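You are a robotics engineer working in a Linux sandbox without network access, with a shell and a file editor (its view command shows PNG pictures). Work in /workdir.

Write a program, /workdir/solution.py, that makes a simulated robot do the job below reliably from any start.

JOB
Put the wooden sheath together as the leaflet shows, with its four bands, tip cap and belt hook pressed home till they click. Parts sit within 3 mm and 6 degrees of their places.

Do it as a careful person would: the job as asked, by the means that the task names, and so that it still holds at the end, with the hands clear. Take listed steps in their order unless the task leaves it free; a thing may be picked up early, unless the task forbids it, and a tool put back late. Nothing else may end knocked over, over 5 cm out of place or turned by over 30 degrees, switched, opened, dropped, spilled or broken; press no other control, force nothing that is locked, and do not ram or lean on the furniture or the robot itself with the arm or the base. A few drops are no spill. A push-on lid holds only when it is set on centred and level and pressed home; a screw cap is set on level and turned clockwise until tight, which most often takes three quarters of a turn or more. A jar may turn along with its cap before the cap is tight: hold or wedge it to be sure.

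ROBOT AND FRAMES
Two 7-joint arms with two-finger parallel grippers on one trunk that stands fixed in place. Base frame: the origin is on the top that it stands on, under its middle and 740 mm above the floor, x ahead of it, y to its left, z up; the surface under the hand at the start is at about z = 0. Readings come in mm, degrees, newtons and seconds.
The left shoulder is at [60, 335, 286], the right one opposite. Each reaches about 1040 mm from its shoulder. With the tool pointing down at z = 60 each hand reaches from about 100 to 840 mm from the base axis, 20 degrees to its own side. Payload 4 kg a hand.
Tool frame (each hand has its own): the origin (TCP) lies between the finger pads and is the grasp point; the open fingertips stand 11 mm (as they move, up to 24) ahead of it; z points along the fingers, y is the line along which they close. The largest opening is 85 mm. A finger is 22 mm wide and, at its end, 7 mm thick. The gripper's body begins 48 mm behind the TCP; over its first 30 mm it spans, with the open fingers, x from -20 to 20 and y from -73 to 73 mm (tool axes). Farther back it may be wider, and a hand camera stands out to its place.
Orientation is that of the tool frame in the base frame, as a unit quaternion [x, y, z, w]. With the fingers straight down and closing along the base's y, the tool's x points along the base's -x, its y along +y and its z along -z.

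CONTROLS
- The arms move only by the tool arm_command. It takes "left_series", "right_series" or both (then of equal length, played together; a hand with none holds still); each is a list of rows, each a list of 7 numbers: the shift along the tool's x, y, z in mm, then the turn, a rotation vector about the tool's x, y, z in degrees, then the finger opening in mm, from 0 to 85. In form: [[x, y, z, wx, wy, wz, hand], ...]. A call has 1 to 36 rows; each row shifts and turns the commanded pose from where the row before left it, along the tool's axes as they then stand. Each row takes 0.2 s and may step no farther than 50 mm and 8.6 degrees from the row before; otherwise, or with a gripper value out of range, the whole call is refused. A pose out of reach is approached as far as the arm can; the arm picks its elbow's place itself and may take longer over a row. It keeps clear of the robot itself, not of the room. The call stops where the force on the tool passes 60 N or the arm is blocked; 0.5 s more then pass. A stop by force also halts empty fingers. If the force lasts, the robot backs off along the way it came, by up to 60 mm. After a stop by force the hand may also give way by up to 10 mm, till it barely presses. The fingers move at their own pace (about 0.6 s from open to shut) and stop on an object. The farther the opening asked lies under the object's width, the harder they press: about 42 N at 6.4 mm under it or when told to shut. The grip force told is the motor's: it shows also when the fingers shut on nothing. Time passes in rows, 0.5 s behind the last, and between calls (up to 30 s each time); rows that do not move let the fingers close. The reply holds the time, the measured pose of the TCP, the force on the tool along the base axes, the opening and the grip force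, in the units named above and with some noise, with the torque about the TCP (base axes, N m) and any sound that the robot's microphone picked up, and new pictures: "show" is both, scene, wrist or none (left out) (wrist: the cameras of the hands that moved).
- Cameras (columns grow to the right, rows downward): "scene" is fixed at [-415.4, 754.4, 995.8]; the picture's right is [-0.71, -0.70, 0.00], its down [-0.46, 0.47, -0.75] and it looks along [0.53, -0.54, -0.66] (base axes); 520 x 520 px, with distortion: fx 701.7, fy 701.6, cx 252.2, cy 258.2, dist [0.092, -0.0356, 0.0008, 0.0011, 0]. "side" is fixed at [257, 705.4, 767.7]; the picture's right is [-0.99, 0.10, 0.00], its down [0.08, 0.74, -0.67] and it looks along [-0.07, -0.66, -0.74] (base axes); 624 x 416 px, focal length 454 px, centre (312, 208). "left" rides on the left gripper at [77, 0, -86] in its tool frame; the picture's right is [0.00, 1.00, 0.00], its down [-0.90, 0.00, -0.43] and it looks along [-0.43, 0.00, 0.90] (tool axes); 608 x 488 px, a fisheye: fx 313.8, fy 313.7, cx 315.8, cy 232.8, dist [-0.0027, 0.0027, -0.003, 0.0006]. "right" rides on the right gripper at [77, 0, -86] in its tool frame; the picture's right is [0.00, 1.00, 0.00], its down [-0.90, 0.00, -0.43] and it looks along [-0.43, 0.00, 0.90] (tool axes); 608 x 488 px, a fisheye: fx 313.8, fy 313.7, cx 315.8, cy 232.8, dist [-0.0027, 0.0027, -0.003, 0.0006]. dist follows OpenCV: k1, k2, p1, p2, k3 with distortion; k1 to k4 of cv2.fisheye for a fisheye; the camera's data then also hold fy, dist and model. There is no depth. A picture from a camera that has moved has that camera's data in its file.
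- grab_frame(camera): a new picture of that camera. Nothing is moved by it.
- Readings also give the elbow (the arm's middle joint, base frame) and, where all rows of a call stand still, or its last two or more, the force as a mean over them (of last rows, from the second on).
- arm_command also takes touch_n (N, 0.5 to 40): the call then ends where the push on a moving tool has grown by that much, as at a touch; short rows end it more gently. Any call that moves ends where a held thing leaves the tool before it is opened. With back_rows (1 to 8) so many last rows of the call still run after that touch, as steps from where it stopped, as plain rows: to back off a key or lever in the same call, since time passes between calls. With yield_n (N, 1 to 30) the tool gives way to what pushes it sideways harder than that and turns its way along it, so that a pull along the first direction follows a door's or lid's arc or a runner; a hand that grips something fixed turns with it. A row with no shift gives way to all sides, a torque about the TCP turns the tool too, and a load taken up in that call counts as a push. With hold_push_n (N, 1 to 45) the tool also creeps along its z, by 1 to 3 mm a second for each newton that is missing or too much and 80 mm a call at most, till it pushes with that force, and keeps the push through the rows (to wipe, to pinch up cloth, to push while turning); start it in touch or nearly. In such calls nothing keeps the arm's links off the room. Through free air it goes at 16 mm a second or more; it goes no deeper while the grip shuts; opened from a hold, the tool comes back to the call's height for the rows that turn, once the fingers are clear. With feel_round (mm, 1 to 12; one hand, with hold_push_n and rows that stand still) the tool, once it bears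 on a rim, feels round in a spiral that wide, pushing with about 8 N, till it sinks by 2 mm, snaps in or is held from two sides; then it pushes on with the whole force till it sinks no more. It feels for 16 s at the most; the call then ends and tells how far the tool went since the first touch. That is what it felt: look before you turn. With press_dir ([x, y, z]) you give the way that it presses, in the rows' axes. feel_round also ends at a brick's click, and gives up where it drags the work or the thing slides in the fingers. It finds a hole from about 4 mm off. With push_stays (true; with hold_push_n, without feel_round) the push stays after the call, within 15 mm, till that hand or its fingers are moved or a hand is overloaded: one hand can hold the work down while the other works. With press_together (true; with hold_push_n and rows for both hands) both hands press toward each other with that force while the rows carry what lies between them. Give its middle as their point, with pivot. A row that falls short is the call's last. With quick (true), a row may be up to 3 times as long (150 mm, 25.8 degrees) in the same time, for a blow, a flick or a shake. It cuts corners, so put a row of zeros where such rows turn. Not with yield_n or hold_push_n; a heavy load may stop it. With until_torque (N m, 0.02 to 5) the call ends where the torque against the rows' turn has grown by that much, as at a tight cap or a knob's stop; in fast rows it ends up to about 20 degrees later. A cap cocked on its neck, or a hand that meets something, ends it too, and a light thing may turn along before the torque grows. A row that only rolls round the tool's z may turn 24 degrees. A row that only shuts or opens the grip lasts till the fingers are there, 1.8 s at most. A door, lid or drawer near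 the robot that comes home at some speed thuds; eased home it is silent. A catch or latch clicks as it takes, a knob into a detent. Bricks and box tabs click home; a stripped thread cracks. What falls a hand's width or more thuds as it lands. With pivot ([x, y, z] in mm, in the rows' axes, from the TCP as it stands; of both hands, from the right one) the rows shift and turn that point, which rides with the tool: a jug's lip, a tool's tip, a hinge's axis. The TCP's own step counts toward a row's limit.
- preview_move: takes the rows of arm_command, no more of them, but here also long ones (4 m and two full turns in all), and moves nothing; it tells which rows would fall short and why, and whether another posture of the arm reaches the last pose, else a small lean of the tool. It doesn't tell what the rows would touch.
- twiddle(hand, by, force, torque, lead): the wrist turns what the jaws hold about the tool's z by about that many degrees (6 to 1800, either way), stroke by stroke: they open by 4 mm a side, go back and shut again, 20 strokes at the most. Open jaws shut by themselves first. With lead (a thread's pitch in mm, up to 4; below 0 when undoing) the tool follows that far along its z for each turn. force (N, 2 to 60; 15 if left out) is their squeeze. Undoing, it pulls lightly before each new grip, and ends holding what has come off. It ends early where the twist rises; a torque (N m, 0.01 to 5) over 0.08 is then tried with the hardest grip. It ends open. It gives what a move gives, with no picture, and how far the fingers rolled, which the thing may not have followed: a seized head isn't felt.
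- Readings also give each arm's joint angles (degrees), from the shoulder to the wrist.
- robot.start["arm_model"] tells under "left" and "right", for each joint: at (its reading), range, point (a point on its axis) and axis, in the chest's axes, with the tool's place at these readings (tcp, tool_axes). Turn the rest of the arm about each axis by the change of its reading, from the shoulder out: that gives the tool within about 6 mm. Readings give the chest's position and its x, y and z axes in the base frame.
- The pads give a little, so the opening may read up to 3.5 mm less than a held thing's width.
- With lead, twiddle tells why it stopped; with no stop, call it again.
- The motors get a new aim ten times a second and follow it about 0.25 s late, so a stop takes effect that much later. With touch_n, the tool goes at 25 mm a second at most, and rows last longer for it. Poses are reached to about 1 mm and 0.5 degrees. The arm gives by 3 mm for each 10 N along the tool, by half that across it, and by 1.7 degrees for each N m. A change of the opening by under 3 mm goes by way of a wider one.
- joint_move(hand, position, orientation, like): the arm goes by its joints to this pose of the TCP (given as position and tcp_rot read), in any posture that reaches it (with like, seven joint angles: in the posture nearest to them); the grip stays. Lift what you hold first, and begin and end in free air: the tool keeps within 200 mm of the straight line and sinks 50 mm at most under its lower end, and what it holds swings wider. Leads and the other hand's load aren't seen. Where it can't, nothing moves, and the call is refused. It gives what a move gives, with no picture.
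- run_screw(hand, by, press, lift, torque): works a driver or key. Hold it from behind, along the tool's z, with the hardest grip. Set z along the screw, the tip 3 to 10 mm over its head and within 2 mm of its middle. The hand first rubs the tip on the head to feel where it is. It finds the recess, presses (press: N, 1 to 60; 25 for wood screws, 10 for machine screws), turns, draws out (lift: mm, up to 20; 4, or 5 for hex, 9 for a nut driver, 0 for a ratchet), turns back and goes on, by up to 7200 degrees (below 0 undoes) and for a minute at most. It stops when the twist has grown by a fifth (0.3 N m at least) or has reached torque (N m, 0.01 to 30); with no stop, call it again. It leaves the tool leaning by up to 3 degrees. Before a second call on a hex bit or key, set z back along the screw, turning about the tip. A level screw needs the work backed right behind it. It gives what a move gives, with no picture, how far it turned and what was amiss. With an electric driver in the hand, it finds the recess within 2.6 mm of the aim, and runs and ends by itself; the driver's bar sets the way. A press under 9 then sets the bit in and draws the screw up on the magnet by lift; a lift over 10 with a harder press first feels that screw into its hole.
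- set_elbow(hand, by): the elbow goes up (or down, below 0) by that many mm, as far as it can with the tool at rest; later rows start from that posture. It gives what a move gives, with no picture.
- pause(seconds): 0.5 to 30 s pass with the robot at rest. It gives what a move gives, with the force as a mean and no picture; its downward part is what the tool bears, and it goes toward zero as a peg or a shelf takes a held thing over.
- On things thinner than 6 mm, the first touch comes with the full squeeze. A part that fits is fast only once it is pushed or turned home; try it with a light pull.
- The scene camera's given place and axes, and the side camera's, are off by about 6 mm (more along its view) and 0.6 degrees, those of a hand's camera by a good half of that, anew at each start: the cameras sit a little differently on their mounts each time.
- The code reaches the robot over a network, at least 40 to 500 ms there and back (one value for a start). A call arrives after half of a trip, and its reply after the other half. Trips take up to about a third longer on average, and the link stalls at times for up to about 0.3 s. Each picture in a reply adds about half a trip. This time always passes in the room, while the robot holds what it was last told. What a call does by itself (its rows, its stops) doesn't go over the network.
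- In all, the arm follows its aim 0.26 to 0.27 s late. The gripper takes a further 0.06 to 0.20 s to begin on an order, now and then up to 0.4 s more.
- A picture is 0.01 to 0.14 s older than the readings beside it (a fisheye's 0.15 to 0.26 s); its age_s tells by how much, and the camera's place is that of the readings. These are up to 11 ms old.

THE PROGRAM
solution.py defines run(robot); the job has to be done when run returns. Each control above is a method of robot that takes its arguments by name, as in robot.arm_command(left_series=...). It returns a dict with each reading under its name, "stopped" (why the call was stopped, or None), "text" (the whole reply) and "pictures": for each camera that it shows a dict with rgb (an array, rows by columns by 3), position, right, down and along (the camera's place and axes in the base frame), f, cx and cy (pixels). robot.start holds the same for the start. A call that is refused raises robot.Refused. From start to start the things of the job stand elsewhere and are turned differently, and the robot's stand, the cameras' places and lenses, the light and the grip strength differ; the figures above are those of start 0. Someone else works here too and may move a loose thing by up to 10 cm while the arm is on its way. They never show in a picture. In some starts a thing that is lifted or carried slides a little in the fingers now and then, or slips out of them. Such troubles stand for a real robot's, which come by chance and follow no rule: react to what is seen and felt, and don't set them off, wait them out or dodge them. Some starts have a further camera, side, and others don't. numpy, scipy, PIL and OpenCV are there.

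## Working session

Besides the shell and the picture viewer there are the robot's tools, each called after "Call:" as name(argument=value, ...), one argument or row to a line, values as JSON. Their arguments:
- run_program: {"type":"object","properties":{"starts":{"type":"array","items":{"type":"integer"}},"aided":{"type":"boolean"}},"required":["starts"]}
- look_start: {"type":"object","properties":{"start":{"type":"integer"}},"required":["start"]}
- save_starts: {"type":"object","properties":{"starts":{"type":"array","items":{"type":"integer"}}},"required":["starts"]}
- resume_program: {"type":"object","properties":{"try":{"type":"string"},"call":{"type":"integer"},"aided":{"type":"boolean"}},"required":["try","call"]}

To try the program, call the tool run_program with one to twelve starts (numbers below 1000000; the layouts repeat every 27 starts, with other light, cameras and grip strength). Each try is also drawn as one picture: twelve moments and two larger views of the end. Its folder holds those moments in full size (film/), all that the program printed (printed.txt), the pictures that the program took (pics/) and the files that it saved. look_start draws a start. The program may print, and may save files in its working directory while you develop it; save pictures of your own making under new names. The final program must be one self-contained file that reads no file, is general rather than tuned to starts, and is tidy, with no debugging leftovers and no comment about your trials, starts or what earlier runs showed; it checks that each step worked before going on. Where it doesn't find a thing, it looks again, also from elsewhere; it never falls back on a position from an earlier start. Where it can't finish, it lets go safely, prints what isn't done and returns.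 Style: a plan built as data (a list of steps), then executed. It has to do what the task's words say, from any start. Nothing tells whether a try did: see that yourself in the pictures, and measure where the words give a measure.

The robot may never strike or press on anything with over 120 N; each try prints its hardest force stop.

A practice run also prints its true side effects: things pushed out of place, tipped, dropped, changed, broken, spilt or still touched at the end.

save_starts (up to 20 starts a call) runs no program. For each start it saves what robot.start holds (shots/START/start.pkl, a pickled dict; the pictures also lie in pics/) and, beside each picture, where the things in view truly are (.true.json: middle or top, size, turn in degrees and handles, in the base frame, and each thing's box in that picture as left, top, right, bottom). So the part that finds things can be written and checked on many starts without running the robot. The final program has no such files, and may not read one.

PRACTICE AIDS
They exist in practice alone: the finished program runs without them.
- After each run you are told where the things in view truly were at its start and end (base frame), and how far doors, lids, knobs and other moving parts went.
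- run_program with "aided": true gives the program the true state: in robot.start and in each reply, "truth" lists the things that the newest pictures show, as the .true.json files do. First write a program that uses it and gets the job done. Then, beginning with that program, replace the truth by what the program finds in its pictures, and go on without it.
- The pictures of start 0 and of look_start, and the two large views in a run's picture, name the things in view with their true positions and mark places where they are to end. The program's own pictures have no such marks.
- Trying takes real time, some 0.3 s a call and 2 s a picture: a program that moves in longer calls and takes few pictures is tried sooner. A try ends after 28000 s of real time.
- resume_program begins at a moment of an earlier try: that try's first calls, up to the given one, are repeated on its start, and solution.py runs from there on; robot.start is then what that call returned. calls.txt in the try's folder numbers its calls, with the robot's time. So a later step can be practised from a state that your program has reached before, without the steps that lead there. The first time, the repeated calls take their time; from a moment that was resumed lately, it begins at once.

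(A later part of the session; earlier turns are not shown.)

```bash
    """Make sure of knowing where things are: look where a missing one last was, then all over from two sets of places."""
    for thing in things:
        rounds = [table_spots(bench), table_spots(bench) + (70, -90)]
        if thing.lost and thing.seat is not None:
            rounds.insert(0, thing.middle[:2] + [(45, 45), (-45, -45)])
        for spots in rounds:
            if thing.lost:
                take_stock(bench, sweep(bench, spots, 330.0 if len(spots) < 3 else 380.0))
        if thing.lost:
            raise Trouble(f"the {thing.shape.name} is nowhere to be seen")


def confirm(bench, thing, view):
    """Refine where a thing lies from a close view; if it is not there, it counts as lost."""
    others = [other for other in bench.known() if other is not thing]
    pose, support = fit(thing.shape, thing.pose, [view], others=others)
    if support < 0.5:
        thing.lost = True
        raise Trouble(f"the {thing.shape.name} is not where it was")
    thing.pose = pose
P
cat > src/70_handling.py <<'P'
# ---------------------------------------------------------------- taking things up and putting them down

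@dataclass(eq=False)
class Grasp:
    """A hand with one of a thing's holds, where the thing has a certain pose."""
    hand: Hand
    hold: Hold
    pose: np.ndarray
    opening: float = WIDE_OPEN
    cost: float = 0.0

    @property
    def tool(self):
        return self.pose @ self.hold.pose


def grasp_costs(bench, room, hand, tools, width):
    """What it costs to have a hand at each tool pose, round something so wide, and how far to open it there."""
    costs, openings = np.full(len(tools), np.inf), np.full(len(tools), width + 16)
    able = np.flatnonzero((tools[:, 2, 2] < -0.48) & (np.abs(tools[:, 2, 1]) < 0.05))
    able = able[room.in_reach(hand.side, tools[able]) & room.in_reach(hand.side, shift(z=HOVER) @ tools[able])]
    effort = strain(hand.side, tools[able]) + 0.3 * (hand is not bench.active)
    for other, tool in bench.setbacks:
        effort += 5 * (other is hand) * (norm(placed(tools[able], circle(60, 3) @ np.eye(2, 3)) - placed(tool, circle(60, 3) @ np.eye(2, 3))).max(-1) < 25)
    for slack, price in ((16, 0.0), (8, 1.0)) if len(able) else ():
        narrow, wide, body = room.hand_gaps(tools[able], width + slack, width)
        cost = np.where((narrow > 0.2) & (body > 2), effort + price + 1.5 * (wide < 0) + ramp(body, 20, 0), np.inf)
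        better = cost < costs[able]
        costs[able[better]], openings[able[better]] = cost[better], width + slack
    return costs, openings


def grasp_table(bench, room, shape, poses):
    """The easiest grasp for each hand and hold (the rows) at each of some poses (the columns)."""
    turned, table = np.array(poses)[:, None] @ np.array(shape.twins), []
    for hand, hold in itertools.product(bench.hands, HOLDS[shape]):
        costs, openings = (values.reshape(turned.shape[:2]) for values in
                           grasp_costs(bench, room, hand, (turned @ hold.pose).reshape(-1, 4, 4), hold.width))
        table.append([Grasp(hand, hold, turned[i, j], openings[i, j], costs[i, j] + hold.cost / 2) for i, j in enumerate(costs.argmin(1))])
    return table


def costs_of(grasps):
    return np.vectorize(lambda grasp: grasp.cost, otypes=[float])(grasps)


def ends_at(bench, thing, goals):
    """For each hand and hold, the easiest grasp with which a thing can be left at one of some poses."""
    return [min(row, key=lambda grasp: grasp.cost) for row in grasp_table(bench, bench.room(thing), thing.shape, goals)]


def stations(room, shape, count=5):
    """Poses on clear parts of the table's middle at which a thing may be put down for a while."""
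    grid = table_grid((420, 0), 240, 30).reshape(-1, 3)
    clear = cv2.distanceTransform((room.heights[0] == 0).astype(np.uint8), cv2.DIST_L2, 3)[tuple((grid[:, :2] - room.CORNER).astype(int).T)]
    worth = np.minimum(clear, 70) - 0.08 * norm(grid - (380, 0, 0)) - 1000 * (room.wall_gap(grid) < 150)
    poses = []
    for _ in range(count):
        spot = grid[worth.argmax()]
        worth -= 500 * (norm(grid - spot) < 110)
        poses += [shift(*spot) @ turn(z=yaw) @ rest for rest in shape.rests for yaw in YAWS[::2]]
    poses = np.array(poses)
    return poses[room.gap(placed(poses, shape.skin)) > -0.5]


def plan_move(bench, thing, ends):
    """The grasp to take a thing with and the one to leave it with: one of its ends, or a station on the way there."""
    room = bench.room(thing)
    takes, puts = [row[0] for row in grasp_table(bench, room, thing.shape, [thing.pose])], list(ends)
    values = costs_of(ends)
    if (costs_of(takes) + values).min() > 7 and len(poses := stations(room, thing.shape)):
        table = grasp_table(bench, room, thing.shape, poses)
        costs = costs_of(table)
        for _ in range(3):
            by_way_of = costs + (costs + values[:, None]).min(0) + 3
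            for row in np.flatnonzero(by_way_of.min(1) < values):
                values[row], puts[row] = by_way_of[row].min(), table[row][by_way_of[row].argmin()]
    totals = costs_of(takes) + values
    if np.isinf(totals.min()):
        raise Trouble(f"no way was found to move the {thing.shape.name}")
    return takes[totals.argmin()], puts[totals.argmin()]


def close_on(bench, hand, thing, hold):
    """Come down on a thing from over it and grip it."""
    tool = thing.pose @ hold.pose
    if hand.move(shift(z=1.5) @ tool, 10, touch_n=5):
        bench.setbacks.append((hand, tool))
        raise Trouble(f"the fingers met something on their way to the {thing.shape.name}")
    hand.settle(tool)
    hand.grip(0.0)
    if abs(hand.width - hold.width + 0.5) > 2.5:
        mix_up(bench, thing, hand.width - hold.width)
        raise Trouble(f"the fingers hold {hand.width:.0f} mm of the {thing.shape.name}, not {hold.width:.0f}")


def mix_up(bench, thing, excess):
    """A band that is a size or two off in the fingers is another of the bands."""
    if thing.shape in BANDS and 0 <= (size := BANDS.index(thing.shape) - round(excess / 5)) < len(BANDS):
        other = bench.brass[size]
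        if not (thing.carrier or other.carrier):
            thing.seat, thing.lost, other.seat, other.lost = other.seat, other.lost, thing.seat, thing.lost


def take(bench, thing, grasp):
    """Look at a thing from close over it and grip it; the fingers centre it."""
    hand, thing.pose = grasp.hand, grasp.pose
    hand.opening = grasp.opening
    bench.hover(hand, grasp.tool)
    confirm(bench, thing, hand.picture())
    if norm(thing.middle - placed(grasp.pose, thing.shape.middle)) > 4:
        raise Trouble(f"the {thing.shape.name} has shifted")
    close_on(bench, hand, thing, grasp.hold)
    thing.ride(hand)
    thing.seat = from_six(to_six(thing.seat @ grasp.hold.pose) * (1, 0, 1, 0, 1, 0)) @ inverse(grasp.hold.pose)
    hand.load, hand.gripped = thing, hand.width


def lift(hand, by):
    if hand.rise(min(by, 6.0), 3) or hand.rise(by - 6, 12, still=1) or not hand.has_load():
        raise Trouble(f"the {hand.load.shape.name} did not come up")


def look_in_hand(bench, hand, views):
    """Find how a thing sits in the fingers, in which it may have slid or tipped."""
    thing = hand.load
    others = [other for other in bench.known() if other.carrier and other is not thing]
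    pose, support = fit(thing.shape, thing.pose, views, (0.5, 0.03, 0.1, 0.03, 1.0, 0.1), others=others, axes=hand.tool)
    if support < 0.4 or not hand.has_load():
        raise Trouble(f"the {thing.shape.name} does not sit in the fingers as it should")
    thing.pose = pose


def let_go(hand, opening, carrier=None):
    hand.grip(opening)
    thing, hand.load = hand.load, None
    thing.ride(carrier)


def put_down(bench, grasp):
    hand, thing = grasp.hand, grasp.hand.load
    tool = grasp.pose @ shift(z=rest_height(bench, thing)) @ inverse(thing.seat)
    bench.hover(hand, tool)
    if hand.move(shift(z=3) @ tool, 10, touch_n=4):
        raise Trouble(f"the {thing.shape.name} met something on its way down")
    hand.settle(shift(z=2.5) @ tool, 0.5)
    hand.move(shift(z=-0.3) @ tool, 0.7, touch_n=6 if thing.shape.colour == "wood" else 2)
    let_go(hand, grasp.opening)
    thing.pose = tool @ inverse(inverse(thing.pose) @ hand.tool)
    thing.pose = grasp.pose @ shift(z=rest_height(bench, thing))
    hand.rise(HOVER, 12)


def fetch(bench, thing, ends):
    """Get a thing into a hand, held as one of its ends needs, which is given; on the way it may be put down and taken anew."""
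    for _ in range(5):
        first, last = plan_move(bench, thing, ends)
        take(bench, thing, first)
        lift(first.hand, HOVER)
        if last in ends:
            return last
        put_down(bench, last)
    raise Trouble(f"the {thing.shape.name} could not be got into the right hold")
P
cat > src/75_joining.py <<'P'
# ---------------------------------------------------------------- pegs, front and hook: what goes in from above

PEG_SEATS = [shift(x, y, 12) for x, y in HOLES]
FRONT_SEAT = shift(z=BACK_HEIGHT)
HOOK_SEAT = shift(SLOT_X, 0, BACK_HEIGHT + SLOT_Z)


def sink(bench, hand, seat, depth, force):
    """Lower the held part into its seat on the body; where it lands on a rim, feel round for the way in."""
    tool = bench.body.pose @ seat @ inverse(hand.load.seat)
    if hand.move(shift(z=depth + 4) @ tool, 8, touch_n=4):
        raise Trouble(f"the {hand.load.shape.name} met something over its place")
    hand.settle(shift(z=depth + 2) @ tool, 0.2)
    hand.move(shift(z=-1) @ tool, 1.5, touch_n=force / 2)
    if hand.tool[2, 3] - tool[2, 3] > 2.5:
        down = [float(value) for value in -hand.tool[2, :3]]
        bench.rig.play({hand: hand.tool[None]}, still=2, hold_push_n=force, feel_round=3, press_dir=down)
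    if hand.tool[2, 3] - tool[2, 3] > 2.5:
        hand.rise(depth + 6, 5)
        raise Trouble(f"the {hand.load.shape.name} did not go in")


def bring_over(bench, thing, seats, aside=0.0):
    """Fetch a part, bring it over the easiest of some seats and look at it and the body from there; gives grasp and seat."""
    locate(bench, bench.body, thing)
    end = fetch(bench, thing, ends_at(bench, thing, [bench.body.pose @ seat for seat in seats]))
    on_body = inverse(bench.body.pose) @ end.pose
    tools = [bench.body.pose @ shift(y=side * aside) @ on_body @ inverse(thing.seat) for side in (1, -1)]
    if not aside or not bench.go(end.hand, shift(z=HOVER) @ tools[1]):
        bench.hover(end.hand, tools[0])
    view = end.hand.picture()
    look_in_hand(bench, end.hand, [view])
    confirm(bench, bench.body, view)
    return end, on_body


def free_holes(bench):
    taken = [peg.seat[:3, 3] for peg in bench.pegs if peg.carrier is bench.body]
    return [seat for seat in PEG_SEATS if all(norm(seat[:3, 3] - place) > 5 for place in taken)]


def set_peg(bench):
    """Put one more peg in; those that stand about on the back come first."""
    peg = min((peg for peg in bench.pegs if peg.carrier is not bench.body), key=lambda peg: (peg.lost, peg.lost or -peg.middle[2]))
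    end, seat = bring_over(bench, peg, free_holes(bench))
    sink(bench, end.hand, seat, 7, 8)
    let_go(end.hand, end.opening, bench.body)
    peg.seat = seat
    end.hand.rise(HOVER, 12)
    view = end.hand.picture()
    confirm(bench, bench.body, view)
    check_pegs(bench, [peg], view)


def check_pegs(bench, pegs, view):
    """Pegs that do not stand deep in their holes count as lost."""
    for peg in pegs:
        deep, high = (likeness(view, PEG, shift(z=z) @ peg.pose, 1)[0] for z in (0, 7))
        if deep < max(high, 0.35):
            peg.ride(None)
            peg.lost = True
            raise Trouble("a peg does not stand in its hole")


def set_front(bench):
    end, seat = bring_over(bench, bench.front, [FRONT_SEAT], aside=65)
    end.hand.move(shift(z=HOVER) @ bench.body.pose @ seat @ inverse(bench.front.seat), 15)
    sink(bench, end.hand, seat, 9, 10)
    let_go(end.hand, end.opening, bench.body)
    end.hand.rise(HOVER, 12)
    bench.body.shape = SHEATH
    bench.things = [thing for thing in bench.things if thing.carrier is not bench.body]
    confirm(bench, bench.body, end.hand.picture())


def set_hook(bench):
    end, seat = bring_over(bench, bench.hook, [HOOK_SEAT])
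    hand, heard = end.hand, len(bench.rig.heard)
    sink(bench, hand, seat, 9, 8)
    hand.rise(-8, 0.7, touch_n=14)
    hand.rise(3, 0.7)
    let_go(hand, end.opening, bench.body)
    bench.hook.seat, bench.hook.home = seat, "snap" in bench.rig.heard[heard:]
    hand.rise(HOVER, 12)
P
cat > src/80_banding.py <<'P'
# ---------------------------------------------------------------- bands and cap: one hand holds the sheath, the other slides them on

TIP_X, TIP_Z = 335.0, 9.9
# For each part: where its origin is when it is home (x, z), how far its leading edge is ahead of that, and where the sheath is held.
BRASS_SEATS = {BANDS[0]: (77.5, 14.2, 7.5, 42), BANDS[1]: (142.5, 13.3, 7.5, 106), BANDS[2]: (207.5, 12.4, 7.5, 166),
               BANDS[3]: (267.5, 11.5, 7.5, 166), CAP: (315.0, 10.6, 0.0, 166)}
BALANCED_X = 106        # held nearer to the mouth than this, the sheath tips in the fingers
WAITING_X = 180.0       # where the first band is left while the sheath is taken anew by its mouth
LIFTS = 14.0, 45.0


def holder_hold(x):
    """The hand leans toward the mouth, away from the other one."""
    return Hold(low_corner(x, 1.5, 0, WORK_LEAN, wood_width(x)), wood_width(x))


def stand_costs(bench, room, holder, poses):
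    """What it costs to work on the sheath at each of some poses, with this hand holding it."""
    needs = [(holder, holder_hold(x).pose, wood_width(x)) for x in (42, 106, 166)]
    places = [(shape, x, z) for shape, (x, z, _, _) in BRASS_SEATS.items()] + [(BANDS[0], TIP_X + 25, TIP_Z + LIFTS[1])]
    needs += [(holder.other, shift(x, 0, z) @ HOLDS[shape][0].pose, HOLDS[shape][0].width) for shape, x, z in places]
    costs = np.zeros(len(poses))
    for hand, tool, _ in needs:
        able = np.flatnonzero(np.isfinite(costs))
        costs[able] += np.where(room.in_reach(hand.side, poses[able] @ tool), strain(hand.side, poses[able] @ tool) / 4, np.inf)
    costs += norm(poses[:, :3, 3] - bench.body.pose[:3, 3]) / 400 + np.abs(wrap(heading(poses) - heading(bench.body.pose))) / 120
    able = np.flatnonzero(np.isfinite(costs))
    costs[able[room.gap(placed(poses[able], thinned(SHEATH.skin, 20))) < -2]] = np.inf
    costs[np.argsort(costs)[500:]] = np.inf
    for hand, tool, width in needs:
        able = np.flatnonzero(np.isfinite(costs))
        costs[able] += grasp_costs(bench, room, hand, poses[able] @ tool, width)[0] / 4
    for i in np.argsort(costs)[:40]:
        if np.isfinite(costs[i]):
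            arm = Arm(holder.side, poses[i] @ needs[2][1], 60)
            costs[i] += 0.0 if arm.gap(holder.other.side, poses[i] @ shift(240, 0, 14) @ HOLDS[BANDS[2]][0].pose, 60) > 25 else np.inf
    costs[np.argsort(costs)[40:]] = np.inf
    return costs


def find_holder(bench):
    """The hand that is to hold the sheath; where the two hands cannot work on it as it lies, it is first carried elsewhere."""
    body = bench.body
    for _ in range(3):
        locate(bench, body)
        room = bench.room(body)
        here = [stand_costs(bench, room, hand, body.pose[None])[0] for hand in bench.hands]
        if min(here) < 6:
            return bench.hands[np.argmin(here)]
        spots = table_grid((440, 0), 300, 30).reshape(-1, 3)
        poses = (np.array([shift(*spot) for spot in spots])[:, None] @ np.array([turn(z=yaw) @ SHEATH.rests[0] for yaw in YAWS])).reshape(-1, 4, 4)
        costs = np.min([stand_costs(bench, room, hand, poses) for hand in bench.hands], 0)
        if costs.min() >= min(here) - 1:
            break
        goals = poses[np.argsort(costs)[:12]][np.sort(costs)[:12] < costs.min() + 0.7]
        put_down(bench, fetch(bench, body, ends_at(bench, body, goals)))
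    if np.isinf(min(here)):
        raise Trouble("no place was found where both hands can work on the sheath")
    return bench.hands[np.argmin(here)]


def grasp_at(bench, hand, thing, hold):
    """The grasp of a thing where it lies on the table, be it the sheath or a part on it."""
    costs, openings = grasp_costs(bench, bench.room(bench.body), hand, (thing.pose @ hold.pose)[None], hold.width)
    return Grasp(hand, hold, thing.pose, openings[0], costs[0])


def place_on_sheath(bench, part):
    return (inverse(bench.body.pose) @ part.pose)[:3, 3]


def slide(bench, worker, x, z, y=0.0, **how):
    """Move the held part to a place on the sheath; tells whether it was stopped."""
    return worker.move(bench.body.pose @ shift(x, y, z) @ inverse(worker.load.seat), **how)


def slide_along(bench, worker, x, z):
    """Slide the held part on toward the mouth; where it catches on an edge, back off and try a little to the side."""
    part = worker.load
    for dy, dz in ((0, 0), (0, 1), (1, 0.5), (-1, 0.5), (0, -1), (0, 2), (2, 0), (-2, 0), (0, -2), (0, 3.5), (0, -3.5)):
        if dy or dz:
            slide(bench, worker, place_on_sheath(bench, part)[0] + 4, z + dz, dy, step=2)
        stopped = slide(bench, worker, x, z + dz, dy, step=5, touch_n=5)
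        if not (worker.has_load() and worker.other.has_load()):
            raise Trouble("something slipped out of the fingers")
        if not stopped or place_on_sheath(bench, part)[0] < x + 1:
            return dy, dz
    raise Trouble(f"the {part.shape.name} is stuck on the sheath")


def push_home(bench, worker):
    """Slide the held part to its seat and press it till it clicks, or till it gives no more at its place."""
    part, rig = worker.load, bench.rig
    x, z, _, _ = BRASS_SEATS[part.shape]
    heard, (dy, dz) = len(rig.heard), slide_along(bench, worker, x + 4, z + 0.3)
    toward_tip = bench.body.pose[:3, 0]
    for _ in range(14):
        worker.move(shift(*-1.2 * toward_tip) @ worker.tool, 0.6, still=2)
        push = worker.reading("mean force") @ toward_tip
        if push > (8 if "snap" in rig.heard[heard:] else 13):
            break
    off = place_on_sheath(bench, part)[0] - x
    worker.move(shift(*max(push - 2, 0) / 2.5 * toward_tip) @ worker.tool, 1, still=1)
    part.home = "snap" in rig.heard[heard:] or (push > 10 and abs(off) < 2)
    if not part.home:
        raise Trouble(f"the {part.shape.name} did not click home")


def lay_down(bench, holder):
    """Lower the sheath gently, together with the part that the other hand may hold on it, and let go of both."""
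    body, worker = bench.body, holder.other
    part = worker.load
    on = part and place_on_sheath(bench, part)[0] < TIP_X - 5
    hands = [holder, worker] if on else [holder]
    floor = 1.5 if on else rest_height(bench, body)
    for stop, step in ((floor + 4, 6.0), (floor - 0.5, 0.7)):
        drop = min(stop - placed(body.pose, (placed(inverse(body.pose), holder.tool[:3, 3])[0], 0, 0))[2], -0.01)
        heights = np.linspace(0, drop, int(np.ceil(-drop / step)) + 1)[1:]
        if bench.rig.play({hand: np.array([shift(z=z) @ hand.tool for z in heights]) for hand in hands}, touch_n=7):
            break
    if on:
        let_go(worker, worker.width + 12, body)
        part.seat = shift(max(part.seat[0, 3], BRASS_SEATS[part.shape][0]), 0, BRASS_SEATS[part.shape][1])
    let_go(holder, holder.width + 12)
    body.pose = shift(*body.pose[:2, 3], floor) @ turn(z=heading(body.pose))
    for hand in hands[::-1]:
        hand.rise(HOVER, 12)


def thread(bench, part):
    """Bring a band or the cap over the tip of the lifted sheath, and home if the holding hand leaves room for that."""
    body = bench.body
    locate(bench, part)
    holder = find_holder(bench)
    worker, hold = holder.other, HOLDS[part.shape][0]
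    x, z, lead, held_at = BRASS_SEATS[part.shape]
    ends = [Grasp(hand, each, part.pose, cost=0.0 if (hand, each) == (worker, hold) else np.inf)
            for hand, each in itertools.product(bench.hands, HOLDS[part.shape])]
    fetch(bench, part, ends)
    before_tip = shift(TIP_X + lead + 12, 0, TIP_Z)
    bench.hover(worker, shift(z=LIFTS[1]) @ body.pose @ before_tip @ hold.pose)
    room = bench.room(body)
    low = shift(z=LIFTS[0]) @ body.pose @ before_tip
    clear = room.gap(placed(low, part.shape.skin)) > 3 and min(room.hand_gaps(low @ hold.pose, hold.width, hold.width)) > 3
    take(bench, body, grasp_at(bench, holder, body, holder_hold(max(held_at, BALANCED_X))))
    lift(holder, LIFTS[0] if clear else LIFTS[1])
    if worker.move(body.pose @ before_tip @ inverse(part.seat), 10, still=1, touch_n=5):
        raise Trouble(f"the {part.shape.name} met something before the tip")
    views = [holder.picture(), worker.picture()]
    look_in_hand(bench, holder, views)
    look_in_hand(bench, worker, views[1:])
    worker.settle(body.pose @ shift(TIP_X + lead + 4, 0, TIP_Z) @ inverse(part.seat), step=5)
    slide_along(bench, worker, TIP_X + lead - 6, TIP_Z)
    if lead:
        slide_along(bench, worker, TIP_X + lead - 16, z + 0.3)
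    if held_at < BALANCED_X:
        slide_along(bench, worker, WAITING_X, z + 0.3)
    else:
        push_home(bench, worker)
    lay_down(bench, holder)


def press(bench, part):
    """Take hold of the sheath and of a part that is on it, and press that home."""
    body, holder = bench.body, find_holder(bench)
    worker, hold = holder.other, HOLDS[part.shape][0]
    take(bench, body, grasp_at(bench, holder, body, holder_hold(BRASS_SEATS[part.shape][3])))
    worker.opening = grasp_at(bench, worker, part, hold).opening
    bench.hover(worker, part.pose @ hold.pose)
    close_on(bench, worker, part, hold)
    part.ride(worker)
    worker.load, worker.gripped = part, worker.width
    bench.rig.play({hand: np.array([shift(z=z) @ hand.tool for z in np.arange(1.0, 7.0)]) for hand in bench.hands}, still=1)
    push_home(bench, worker)
    lay_down(bench, holder)
P
cat > src/90_plan.py <<'P'
# ---------------------------------------------------------------- the plan

@dataclass
class Step:
    name: str
    done: callable
    action: callable
    failures: int = 0


def make_plan(bench):
    """The leaflet's steps in their order, each with the test that tells whether it is done."""
    def pegs_in():
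        return sum(peg.carrier is bench.body for peg in bench.pegs)

    plan = [Step("look the table over", lambda: bench.surveyed, survey)]
    plan += [Step(f"put peg {count} in", lambda count=count: pegs_in() >= count, set_peg) for count in (1, 2, 3, 4)]
    plan += [Step("lay the front on the pegs", lambda: bench.body.shape is SHEATH, set_front)]
    for part in bench.brass:
        plan += [Step(f"slide {part.shape.name} on", lambda part=part: part.carrier is bench.body, functools.partial(thread, part=part)),
                 Step(f"press {part.shape.name} home", lambda part=part: part.home, functools.partial(press, part=part))]
    plan += [Step("put the belt hook in", lambda: bench.hook.carrier is bench.body, set_hook)]
    return plan


def recover(bench):
    raise SystemExit


def run(robot):
    bench = Bench(robot)
    plan = make_plan(bench)
    while step := next((step for step in plan if not step.done()), None):
        try:
            step.action(bench)
        except Trouble as trouble:
            print(f"{step.name}: {trouble}")
            return
P
python - <<'P'
def sub(f,a,b):
    s=open(f).read(); assert s.count(a)==1,(f,a,s.count(a)); open(f,'w').write(s.replace(a,b))
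sub('/workdir/src/50_arms.py','''        self.load = None            # the thing in the fingers
''','''        self.load, self.gripped = None, 0.0     # the thing in the fingers, and how wide it was when they took it
''')
sub('/workdir/src/50_arms.py','''    def as_obstacle(self):''','''    def has_load(self):
        return self.load is not None and self.width > self.gripped - 2.5

    def as_obstacle(self):''')
sub('/workdir/src/70_handling.py','''    thing.pose = tool @ inverse(inverse(thing.pose) @ hand.tool)
''','')
P
cat > dev/trace.py <<'P'
import pickle as _pk, time as _tm, os as _os, sys as _sys
from PIL import Image as _Im
np.set_printoptions(suppress=True, linewidth=200, precision=1, floatmode='fixed')
_LOG = open('trace.txt', 'w'); _N = [0]; _B = [None]; _FITS = []; _RESUME = None
def _log(*a): print(*a, file=_LOG, flush=True)
class _Rec:
    def __init__(s, r): s.r = r; s.start = r.start; s.Refused = r.Refused
    def __getattr__(s, n):
        f = getattr(s.r, n)
        def g(**kw):
            out = f(**kw); _N[0] += 1
            if n == 'arm_command':
                how = {k: v for k, v in kw.items() if 'series' not in k}
                extra = [l[:230] for l in out['text'].split('\n') if not l.startswith(('left_', 'right_', 'chest', 'time'))]
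                for h in ('left', 'right'):
                    if h + '_series' in kw and (how or extra or len(kw[h + '_series']) < 6):
                        _log('     ', _N[0], h[0], np.array(out[h + '_position']), 'F', np.array(out.get(h + '_mean force', out[h + '_force'])), 'w', out[h + '_gripper_width'], 'touch' * ('touch_n' in how), extra or '')
            elif n == 'preview_move' and 'short' in out['text']: _log('      preview', out['text'][:150].replace('\n', ' '))
            if out.get('truth'): s.truth = out['truth']
            return out
        return g
def _wrap(name, tell=lambda *a, **k: ''):
    f = globals()[name]
    def g(*a, **k):
        _log(f'  {name} @{_N[0]}', tell(*a, **k)); return f(*a, **k)
    globals()[name] = g
def _g(g): return f'{g.hand.name} lean {np.degrees(np.arcsin(-g.tool[2, 0])):.0f} w{g.hold.width:.0f} open {g.opening:.0f} cost {g.cost:.1f} at {g.tool[:3, 3]} yaw {to_stance(g.tool)[3]:.0f}'
_wrap('take', lambda b, t, g: t.shape.name + ' ' + _g(g)); _wrap('put_down', lambda b, g: _g(g)); _wrap('sink'); _wrap('lay_down'); _wrap('push_home'); _wrap('take_stock', lambda b, v: [t.shape.name for t in missing(b.things)])
_wrap('slide_along', lambda b, w, x, z: f'{place_on_sheath(b, w.load)} -> {x} {z}')
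_fit = fit
def fit(shape, pose, views, *a, **k):
    out = _fit(shape, pose, views, *a, **k); who = _sys._getframe(1).f_code.co_name
    if who not in ('recognise', 'find_leaflet', '<listcomp>'):
        ax = k.get('axes', pose); d = ax[:3, :3].T @ (placed(out[0], shape.middle) - placed(pose, shape.middle)); r = ax[:3, :3].T @ to_six(out[0] @ inverse(pose))[3:]
        _log(f'    fit#{len(_FITS)} {who} {shape.name} support {out[1]:.2f} d', d, r, 'at', placed(out[0], shape.middle))
        T = getattr(_B[0].rig.robot, 'truth', None)
        if T:
            t = min(T, key=lambda t: norm(np.array(t['centre']) - placed(out[0], shape.middle))); _log('        truth', t['name'], t['centre'], t['yaw'], t['tilt'], t['foot_top_z'])
        _FITS.append(dict(who=who, shape=shape.name, before=pose, after=out[0], support=out[1], others=[(o.shape.name, o.pose) for o in k.get('others', ())], axes=ax,
                          views=[dict(id=id(v), rgb=v.rgb, focal=v.focal, centre=v.centre, fisheye=v.fisheye, bends=v.bends, pose=v.pose, tool=v.tool, opening=v.opening) for v in views[:2]]))
    return out
_visit = visit
def visit(bench, views, spots, shapes, floor, count):
    out = _visit(bench, views, spots, shapes, floor, count)
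    for r in out: _log('    found', shapes[0].name, np.array([100 * s for s, _ in r]).round().astype(int), placed(r[0][1], shapes[0].middle))
    return out
_SH = {s.name: s for s in (BACK, FRONT, SHEATH, PEG, CAP, HOOK, PLATE, LEAFLET, *BANDS)}
def _all(b): return [b.body, b.front, b.hook, *b.pegs, *b.brass, b.plate, b.leaflet]
def _save(b):
    A = _all(b)
    _pk.dump(dict(things=[(t.shape.name, t.seat, t.lost, t.home, A.index(t.carrier) if t.carrier in A else None, t in b.things) for t in A], mounts=[h.mount for h in b.hands], openings=[h.opening for h in b.hands], active=b.hands.index(b.active)), open(f'state_{_N[0]}.pkl', 'wb'))
def _load(b, f):
    S = _pk.load(open(f, 'rb')); A = _all(b); _N[0] = int(f.split('_')[-1][:-4])
    for t, (n, seat, lost, home, c, _) in zip(A, S['things']): t.shape, t.seat, t.lost, t.home, t.carrier = _SH[n], seat, lost, home, None if c is None else A[c]
    b.things = [t for t, s in zip(A, S['things']) if s[-1]]; b.note_leaflet(b.leaflet.pose); b.surveyed = True; b.active = b.hands[S['active']]
    for h, m, o in zip(b.hands, S['mounts'], S['openings']): h.mount, h.opening = m, o
_make_plan = make_plan
def make_plan(bench):
    _B[0] = bench
    if _RESUME: _load(bench, _RESUME)
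    plan = _make_plan(bench)
    for step in plan:
        def act(b, step=step, f=step.action):
            _log(f'== {step.name} @{_N[0]} t={b.rig.reply["time"]:.0f} cpu={_tm.process_time():.0f}')
            if b.surveyed: _save(b)
            try: f(b)
            except Trouble as e: _log('  TROUBLE', e, f'@{_N[0]}'); raise
        step.action = act
    return plan
_run = run
def run(robot):
    if _RESUME:
        robot.start.setdefault('pictures', {})
        if not all(h in robot.start['pictures'] for h in ('left', 'right')):
            for h in ('left', 'right'): robot.start['pictures'][h] = _pk.load(open('/workdir/shots/0/start.pkl', 'rb'))['pictures'][h]
    try: _run(_Rec(robot))
    finally:
        import cv2 as _c
        seen = {}
        for F in _FITS:
            for v in F['views']: v['rgb'] = seen.setdefault(id(v['rgb']), _c.imencode('.png', v['rgb'])[1])
        _pk.dump(_FITS, open('fits.pkl', 'wb')); print('calls', _N[0], 'cpu', round(_tm.process_time()), 'heard', _B[0].rig.heard)
P
./build.sh dev/trace.py; rm -f trace.txt
```

```text
(no output)
```

Call:
run_program(
  starts=[13],
  aided=true,
)

```text
start 13: the program ran to its end; ended at 306 s after 180 calls; force stops 0; side effects: none; picture: runs/027_start13/film.png
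truly, at the start (base frame, mm): sheath back middle [243.0, 69.0, 6.0], turned -103.0 degrees; carved sheath front middle [338.0, 26.0, 9.0], turned -89.0 degrees; sheath peg middle [157.0, 25.0, 8.0], turned 86.0 degrees; sheath peg middle [325.0, 231.0, 8.0], turned -169.0 degrees; sheath peg middle [279.0, 284.0, 8.0], turned 173.0 degrees; sheath peg middle [157.0, 75.0, 8.0], turned -16.0 degrees; brass band middle [349.0, -255.0, 16.0], turned 133.0 degrees; brass band middle [180.0, -214.0, 15.0], turned -121.0 degrees; brass band middle [279.0, -301.0, 14.0], turned -90.0 degrees; brass band middle [300.0, -186.0, 13.0], turned -141.0 degrees; brass tip cap middle [254.0, -381.0, 12.0], turned 119.0 degrees; belt hook middle [102.0, 240.0, 14.0], turned 101.0 degrees; sheath leaflet middle [526.0, 19.0, 133.0], turned -91.0 degrees
truly, at the end (base frame, mm): sheath back middle [243.0, 68.0, 6.0], turned -97.0 degrees; carved sheath front middle [338.0, 26.0, 9.0], turned -89.0 degrees; sheath peg middle [224.0, 0.0, 12.0], turned 69.0 degrees; sheath peg middle [211.0, 197.0, 12.0], turned -152.0 degrees; sheath peg middle [279.0, 284.0, 8.0], turned 173.0 degrees; sheath peg middle [157.0, 75.0, 8.0], turned -16.0 degrees; brass band middle [349.0, -255.0, 16.0], turned 133.0 degrees; brass band middle [180.0, -214.0, 15.0], turned -121.0 degrees; brass band middle [279.0, -301.0, 14.0], turned -90.0 degrees; brass band middle [300.0, -186.0, 13.0], turned -141.0 degrees; brass tip cap middle [254.0, -381.0, 12.0], turned 119.0 degrees; belt hook middle [102.0, 240.0, 14.0], turned 101.0 degrees; sheath leaflet middle [526.0, 19.0, 133.0], turned -91.0 degrees
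put peg 3 in: no way was found to move the peg
calls 180 cpu 46 heard []
```

```bash
cd /workdir; cut -c1-200 runs/027_start13/trace.txt; tail -3 runs/027_start13/calls.txt | cut -c1-200
```

```text
== look the table over @0 t=0 cpu=2
      2 r [ 460.9 -316.5  344.7] F [-0.3  0.2  0.0] w 85.3  ["right joints allow a turn about the tool's z of: [250.0, -150.0]"]
      3 r [ 490.9 -420.1  346.1] F [-0.1 -0.3 -0.1] w 85.3  ["right joints allow a turn about the tool's z of: [190.0, -210.0]"]
      5 l [488.6 202.8 310.0] F [-0.2 -0.4  0.7] w 85.1  ["left joints allow a turn about the tool's z of: [160.0, -250.0]"]
      6 l [514.7 280.4 310.3] F [-0.4  0.1 -0.4] w 85.1  ["left joints allow a turn about the tool's z of: [260.0, -150.0]"]
      7 l [404.5 357.2 277.4] F [ 0.8 -0.6  0.2] w 85.1  ["left joints allow a turn about the tool's z of: [360.0, -50.0]"]
      10 l [496.6 398.3 329.0] F [ 0.9 -0.1  0.0] w 85.1  ["left joints allow a turn about the tool's z of: [250.0, -160.0]"]
      11 l [490.0 420.2 345.9] F [-0.1  0.2  0.1] w 85.1  ["left joints allow a turn about the tool's z of: [210.0, -200.0]"]
      13 r [399.7  65.9 288.7] F [-2.1 -0.2  1.1] w 85.3  ["right joints allow a turn about the tool's z of: [230.0, -190.0]"]
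      14 r [212.6 315.8 255.6] F [-0.7  0.3 -0.1] w 85.3  ["right joints allow a turn about the tool's z of: [260.0, -140.0]"]
      18 r [164.9  96.0 278.2] F [ 0.1 -0.7  0.1] w 85.3  ["right joints allow a turn about the tool's z of: [260.0, -180.0]"]
      21 r [415.7  93.5 275.5] F [0.9 0.1 0.2] w 85.3  ["right joints allow a turn about the tool's z of: [290.0, -120.0]"]
      24 r [ 403.6 -171.9  277.0] F [-0.0 -0.8 -0.0] w 85.3  ["right joints allow a turn about the tool's z of: [300.0, -70.0]"]
      27 r [ 496.4 -367.7  330.6] F [-0.3  0.6 -0.5] w 85.3  ["right joints allow a turn about the tool's z of: [260.0, -140.0]"]
      28 r [ 490.5 -420.0  345.4] F [-0.2 -0.1  0.1] w 85.3  ["right joints allow a turn about the tool's z of: [240.0, -170.0]"]
      30 l [257.5 -25.0 296.9] F [-0.1 -0.7 -0.1] w 85.1  ["left joints allow a turn about the tool's z of: [300.0, -110.0]"]
      31 l [  81.8 -128.5  276.0] F [-0.3 -0.2  0.3] w 85.1  ["left joints allow a turn about the tool's z of: [320.0, -70.0]"]
      34 l [394.6  -5.4 263.9] F [ 0.7  0.5 -0.1] w 85.1  ["left joints allow a turn about the tool's z of: [200.0, -210.0]"]
      35 l [ 212.7 -314.7  255.1] F [-0.7 -0.3 -0.1] w 85.1  ["left joints allow a turn about the tool's z of: [140.0, -250.0]"]
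      39 l [ 409.8 -284.9  256.7] F [0.9 0.1 0.4] w 85.1  ["left joints allow a turn about the tool's z of: [140.0, -250.0]"]
      42 l [378.2 -17.1 127.5] F [ 0.2  0.2 -0.5] w 85.1  ["left joints allow a turn about the tool's z of: [100.0, -340.0]"]
      45 l [329.7 -30.6  99.5] F [-0.3  0.3  0.1] w 85.1  ["left joints allow a turn about the tool's z of: [170.0, -280.0]"]
      48 l [304.7  14.3  67.7] F [ 0.2 -0.2 -0.2] w 85.1  ["left joints allow a turn about the tool's z of: [240.0, -260.0]"]
      51 l [349.5 -30.4 134.5] F [-0.2 -0.3  0.1] w 85.1  ["left joints allow a turn about the tool's z of: [280.0, -180.0]"]
      54 l [305.7 -72.8  87.5] F [-0.2 -0.1 -0.0] w 85.1  ["left joints allow a turn about the tool's z of: [340.0, -90.0]"]
      58 l [479.8 380.3 329.2] F [ 0.5 -0.1  0.9] w 85.1  ["left joints allow a turn about the tool's z of: [180.0, -190.0]"]
      59 l [489.1 418.5 344.3] F [-0.2  0.4  0.5] w 85.1  ["left joints allow a turn about the tool's z of: [170.0, -200.0]"]
      61 r [324.4  41.5 142.6] F [ 0.1  0.4 -0.4] w 85.3  ["right joints allow a turn about the tool's z of: [110.0, -340.0]"]
      62 r [304.6  72.5 127.7] F [-0.3  0.5  0.0] w 85.3  ["right joints allow a turn about the tool's z of: [90.0, -340.0]"]
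      65 r [330.4  31.0 100.4] F [ 0.0 -0.2  0.0] w 85.3  ["right joints allow a turn about the tool's z of: [180.0, -280.0]"]
      68 r [303.4 -14.1  66.6] F [-0.2  0.1 -0.2] w 85.3  ["right joints allow a turn about the tool's z of: [260.0, -240.0]"]
      71 r [319.8  47.1 134.4] F [0.3 0.2 0.4] w 85.3  ["right joints allow a turn about the tool's z of: [280.0, -170.0]"]
      74 r [380.0  16.7  87.3] F [ 0.2 -0.0 -0.1] w 85.3  ["right joints allow a turn about the tool's z of: [340.0, -100.0]"]
    fit#0 survey leaflet support 0.42 d [-4.8 -6.3  0.0] [-0.0  0.0 -0.3] at [500.8  21.2 132.5]
        truth sheath leaflet [526.0, 19.0, 133.0] -91.0 0 [0.0, 265.0]
  take_stock @76 ['back', 'front', 'belt hook', 'peg', 'peg', 'peg', 'peg', 'band 1', 'band 2', 'band 3', 'band 4', 'tip cap', 'plate']
      78 r [278.6 110.3 122.7] F [0.3 0.3 0.8] w 85.3  ["right joints allow a turn about the tool's z of: [220.0, -230.0]"]
      79 r [193.7  63.8 141.1] F [-0.2 -0.5  0.5] w 85.3  ["right joints allow a turn about the tool's z of: [40.0, -310.0]"]
    fit#1 find_halves back support 0.92 d [-3.9  0.2  0.0] [-0.0  0.0  0.6] at [243.1  68.3   5.5]
        truth sheath back [243.0, 69.0, 6.0] -103.0 90 [0.0, 11.0]
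    fit#2 find_halves front support 0.80 d [-1.1  0.3 -0.0] [ 0.0 -0.0  0.6] at [243.2  65.5   9.2]
        truth sheath back [243.0, 69.0, 6.0] -103.0 90 [0.0, 11.0]
      82 r [285.3  23.5 142.8] F [ 0.5 -0.2 -0.1] w 85.3  ["right joints allow a turn about the tool's z of: [70.0, -300.0]"]
    fit#3 find_halves back support 0.77 d [-5.4  3.3  0.0] [-0.0  0.0 -0.6] at [338.0  29.8   5.5]
        truth carved sheath front [338.0, 26.0, 9.0] -89.0 0 [0.0, 19.0]
    fit#4 find_halves front support 0.97 d [-2.1  3.2  0.0] [-0.0 -0.0 -0.7] at [338.1  26.6   9.2]
        truth carved sheath front [338.0, 26.0, 9.0] -89.0 0 [0.0, 19.0]
    fit#5 find_plate plate support 0.18 d [ 0.9 -0.9 -0.0] [-0.0 -0.0  0.4] at [273.4 339.1  11.0]
        truth sheath peg [279.0, 284.0, 8.0] 173.0 0 [0.0, 16.0]
      85 r [ 268.8 -147.7   85.7] F [-0.2 -0.4 -0.3] w 85.3  ["right joints allow a turn about the tool's z of: [50.0, -350.0]"]
      89 r [ 186.3 -165.6   87.0] F [-0.4  0.2 -0.1] w 85.3  ["right joints allow a turn about the tool's z of: [70.0, -360.0]"]
      92 r [ 282.1 -250.0   85.8] F [ 0.3 -0.4  0.1] w 85.3  ["right joints allow a turn about the tool's z of: [150.0, -360.0]"]
      95 r [ 324.2 -210.9   86.1] F [-0.3  0.2 -0.5] w 85.3  ["right joints allow a turn about the tool's z of: [160.0, -350.0]"]
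      98 r [ 283.3 -336.3   86.0] F [-0.4 -0.1  0.3] w 85.3  ["right joints allow a turn about the tool's z of: [150.0, -360.0]"]
    found band 1 [55 59 64 78 49] [ 308.6 -187.1   15.5]
    found band 1 [60 74 71 61 40] [ 182.3 -215.6   15.5]
    found band 1 [60 65 84 74 51] [ 284.5 -301.2   15.5]
    found band 1 [78 77 75 71 48] [ 349.4 -255.1   15.5]
    found band 1 [34 37 37 38 81] [ 258.4 -377.8   28.1]
      101 r [ 367.0 -122.6   85.5] F [ 0.5 -0.4  1.6] w 85.3  ["right joints allow a turn about the tool's z of: [190.0, -300.0]"]
      102 r [250.2 158.2  87.6] F [-0.6 -0.5  0.6] w 85.3  ["right joints allow a turn about the tool's z of: [260.0, -200.0]"]
      103 r [154.5 214.4  87.6] F [-0.1 -0.0  0.0] w 85.3  ["right joints allow a turn about the tool's z of: [300.0, -130.0]"]
    found belt hook [60] [101.5 239.3  13.0]
      107 r [318.6 227.2  79.8] F [ 0.8 -0.3 -0.0] w 85.3  ["right joints allow a turn about the tool's z of: [310.0, -90.0]"]
      110 r [373.9 218.1  77.6] F [0.1 0.2 0.1] w 85.3  ["right joints allow a turn about the tool's z of: [310.0, -80.0]"]
      113 r [371.4 146.8  80.1] F [-0.5 -0.4 -0.2] w 85.3  ["right joints allow a turn about the tool's z of: [260.0, -190.0]"]
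      116 r [180.8 -19.5  78.7] F [-0.6 -0.8 -0.1] w 85.3  ["right joints allow a turn about the tool's z of: [310.0, -190.0]"]
      119 r [ 337.6 -319.8   78.6] F [-0.1 -0.8  0.1] w 85.3  ["right joints allow a turn about the tool's z of: [360.0, -150.0]"]
      122 r [ 265.7 -404.3   80.4] F [-0.4 -0.4  0.1] w 85.3  ["right joints allow a turn about the tool's z of: [360.0, -140.0]"]
      125 r [ 256.1 -234.0   77.4] F [ 0.0  0.1 -0.1] w 85.3  ["right joints allow a turn about the tool's z of: [360.0, -130.0]"]
      128 r [157.5 243.7  63.9] F [-0.0  0.8 -0.1] w 85.3  ["right joints allow a turn about the tool's z of: [310.0, -110.0]"]
    found peg [71] [325.4 231.5   7.8]
    found peg [72] [156.7  24.5   7.8]
    found peg [61] [ 87.7 256.0   2.9]
== put peg 1 in @129 t=232 cpu=42
  take @129 peg right lean 0 w6 open 22 cost 0.0 at [156.7  24.5  33.4] yaw -105
      131 r [179.3  69.9  76.9] F [ 0.4  0.2 -0.4] w 21.4  ["right joints allow a turn about the tool's z of: [190.0, -220.0]"]
      132 r [155.8  24.7  78.3] F [-0.2 -0.6 -0.1] w 21.4  ["right joints allow a turn about the tool's z of: [180.0, -240.0]"]
    fit#6 confirm peg support 0.99 d [-0.1 -0.1 -0.0] [-0.0 -0.0  3.5] at [156.6  24.7   7.8]
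        truth sheath peg [157.0, 25.0, 8.0] 86.0 0 [0.0, 16.0]
      134 r [156.4  23.2  34.7] F [-0.7 -0.2  0.7] w 21.4 touch ["right joints allow a turn about the tool's z of: [160.0, -240.0]"]
      135 r [156.5  25.6  33.2] F [-0.5  0.7 -0.5] w 21.4  ["right joints allow a turn about the tool's z of: [160.0, -240.0]"]
      136 r [156.7  24.4  33.5] F [-0.1  0.8  0.3] w 21.4  ["right joints allow a turn about the tool's z of: [160.0, -240.0]"]
      137 r [156.8  24.6  33.4] F [0.7 0.0 0.5] w 21.4  ["right joints allow a turn about the tool's z of: [150.0, -240.0]"]
      138 r [156.7  24.6  33.5] F [ 0.7  0.3 -0.1] w 21.4  ["right joints allow a turn about the tool's z of: [160.0, -240.0]"]
      139 r [155.5  24.5  33.0] F [-0.2 -0.2 -0.3] w 21.4  ["right joints allow a turn about the tool's z of: [160.0, -240.0]"]
      140 r [155.8  24.5  33.1] F [0.2 0.0 0.0] w 6.2  ["right joints allow a turn about the tool's z of: [160.0, -240.0]"]
      141 r [156.9  24.3  39.8] F [ 0.8 -0.1 -0.1] w 6.2  ["right joints allow a turn about the tool's z of: [160.0, -240.0]"]
      142 r [157.0  24.5  78.5] F [ 0.2  0.3 -0.5] w 6.2  ["right joints allow a turn about the tool's z of: [180.0, -240.0]"]
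      144 r [223.6  -0.4  83.0] F [-0.1  0.0  0.2] w 6.2  ["right joints allow a turn about the tool's z of: [190.0, -240.0]"]
    fit#7 look_in_hand peg support 0.41 d [ 0.1 -0.0  0.0] [-0.0 -0.3 -0.0] at [223.9  -0.1  57.7]
        truth sheath peg [224.0, 0.0, 58.0] 69.0 3 [50.0, 66.0]
    fit#8 confirm back support 0.96 d [-0.4 -1.1  0.0] [-0.0 -0.0  0.1] at [242.0  68.6   5.5]
        truth sheath back [243.0, 69.0, 6.0] -103.0 90 [0.0, 11.0]
  sink @145 
      146 r [223.1  -1.2  47.3] F [1.0 0.8 0.9] w 6.2 touch ["right joints allow a turn about the tool's z of: [200.0, -240.0]"]
      147 r [222.7  -1.4  46.5] F [-0.3  0.4 -0.2] w 6.2  ["right joints allow a turn about the tool's z of: [200.0, -240.0]"]
      148 r [222.8   0.1  46.5] F [0.3 0.4 0.8] w 6.2  ["right joints allow a turn about the tool's z of: [200.0, -240.0]"]
      149 r [223.1  -1.7  46.6] F [ 0.5  0.2 -0.4] w 6.2  ["right joints allow a turn about the tool's z of: [200.0, -240.0]"]
      150 r [223.1  -0.9  45.9] F [-0.1  0.3 -0.5] w 6.2  ["right joints allow a turn about the tool's z of: [200.0, -240.0]"]
      151 r [222.7  -0.4  46.0] F [0.0 0.0 0.2] w 6.2  ["right joints allow a turn about the tool's z of: [200.0, -240.0]"]
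      152 r [223.1  -0.3  37.3] F [0.0 0.9 0.1] w 6.2 touch ["right joints allow a turn about the tool's z of: [200.0, -240.0]", "stopped in row 7 (right hand): the force on the tool changed by as muc
      153 r [223.1  -0.2  37.2] F [-0.1 -0.1  0.0] w 22.2  ["right joints allow a turn about the tool's z of: [200.0, -240.0]"]
      154 r [222.8  -0.6  82.5] F [-0.3 -0.4 -0.4] w 22.2  ["right joints allow a turn about the tool's z of: [200.0, -240.0]"]
    fit#9 confirm back support 0.96 d [0.2 0.3 0.0] [-0.0 -0.0 -0.0] at [242.3  68.4   5.5]
        truth sheath back [243.0, 69.0, 6.0] -100.0 90 [0.0, 11.0]
== put peg 2 in @155 t=271 cpu=43
  take @155 peg right lean 0 w6 open 22 cost 0.0 at [325.4 231.5  33.4] yaw -119
      157 r [325.3 232.1  77.4] F [0.1 0.6 0.5] w 22.2  ["right joints allow a turn about the tool's z of: [200.0, -200.0]"]
    fit#10 confirm peg support 0.84 d [ 0.4 -0.1 -0.0] [ 0.0 -0.0 -1.3] at [325.1 231.2   7.8]
        truth sheath peg [325.0, 231.0, 8.0] -169.0 0 [0.0, 16.0]
      159 r [325.6 231.1  35.3] F [0.8 0.1 0.1] w 22.2 touch ["right joints allow a turn about the tool's z of: [200.0, -210.0]"]
      160 r [324.7 231.1  34.2] F [0.0 0.2 0.3] w 22.2  ["right joints allow a turn about the tool's z of: [200.0, -210.0]"]
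      161 r [324.7 230.7  32.8] F [-1.0 -0.1 -0.3] w 22.2  ["right joints allow a turn about the tool's z of: [200.0, -210.0]"]
      162 r [325.4 231.9  33.7] F [0.3 0.3 0.5] w 22.2  ["right joints allow a turn about the tool's z of: [200.0, -210.0]"]
      163 r [325.7 230.9  33.5] F [-0.1  0.3  0.2] w 22.2  ["right joints allow a turn about the tool's z of: [200.0, -210.0]"]
      164 r [324.5 231.6  33.3] F [-0.2 -0.3 -0.3] w 22.2  ["right joints allow a turn about the tool's z of: [200.0, -210.0]"]
      165 r [324.5 231.6  33.3] F [0.2 0.0 0.5] w 6.0  ["right joints allow a turn about the tool's z of: [200.0, -210.0]"]
      166 r [324.4 231.1  38.8] F [ 0.5  0.2 -0.3] w 6.0  ["right joints allow a turn about the tool's z of: [200.0, -210.0]"]
      167 r [324.9 231.6  77.4] F [ 0.3  0.0 -0.5] w 6.0  ["right joints allow a turn about the tool's z of: [200.0, -200.0]"]
      169 r [208.7 195.7  82.6] F [-0.2  0.1 -0.3] w 6.0  ["right joints allow a turn about the tool's z of: [180.0, -210.0]"]
    fit#11 look_in_hand peg support 0.44 d [ 0.1 -0.0  0.0] [-0.0 -0.2 -0.0] at [208.7 195.9  57.1]
        truth sheath peg [209.0, 196.0, 57.0] -151.0 2 [49.0, 65.0]
    fit#12 confirm back support 0.90 d [-0.3  2.5  0.0] [-0.0  0.0 -0.1] at [244.8  68.8   5.5]
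        truth sheath back [243.0, 69.0, 6.0] -100.0 90 [0.0, 11.0]
  sink @170 
      171 r [211.1 195.7  48.8] F [ 0.4  0.5 -0.2] w 6.0 touch ["right joints allow a turn about the tool's z of: [180.0, -210.0]"]
      172 r [211.6 196.4  46.6] F [ 0.2  0.4 -0.3] w 6.0  ["right joints allow a turn about the tool's z of: [180.0, -210.0]"]
      173 r [211.0 196.0  47.1] F [ 0.5  0.3 -0.1] w 6.0  ["right joints allow a turn about the tool's z of: [180.0, -210.0]"]
      174 r [211.0 195.9  46.9] F [-0.5  1.0  0.2] w 6.0  ["right joints allow a turn about the tool's z of: [180.0, -210.0]"]
      175 r [211.7 196.8  45.9] F [-0.1  0.7  0.1] w 6.0  ["right joints allow a turn about the tool's z of: [170.0, -210.0]"]
      176 r [211.0 196.0  46.9] F [-0.4  0.6  0.0] w 6.0  ["right joints allow a turn about the tool's z of: [180.0, -210.0]"]
      177 r [210.4 196.2  37.3] F [ 0.5 -0.3  3.5] w 6.0 touch ["right joints allow a turn about the tool's z of: [180.0, -210.0]"]
      178 r [210.3 196.6  36.4] F [ 0.1 -0.1  0.4] w 22.1  ["right joints allow a turn about the tool's z of: [180.0, -210.0]"]
      179 r [210.1 195.9  80.8] F [-0.7  0.8  0.2] w 22.1  ["right joints allow a turn about the tool's z of: [180.0, -210.0]"]
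    fit#13 confirm back support 0.90 d [-0.1 -0.1  0.0] [-0.0  0.0  0.0] at [244.7  68.9   5.5]
        truth sheath back [243.0, 68.0, 6.0] -97.0 90 [0.0, 11.0]
== put peg 3 in @180 t=306 cpu=44
  TROUBLE no way was found to move the peg @180
178 304.1 s arm_command
179 305.8 s arm_command
180 306.0 s grab_frame
```

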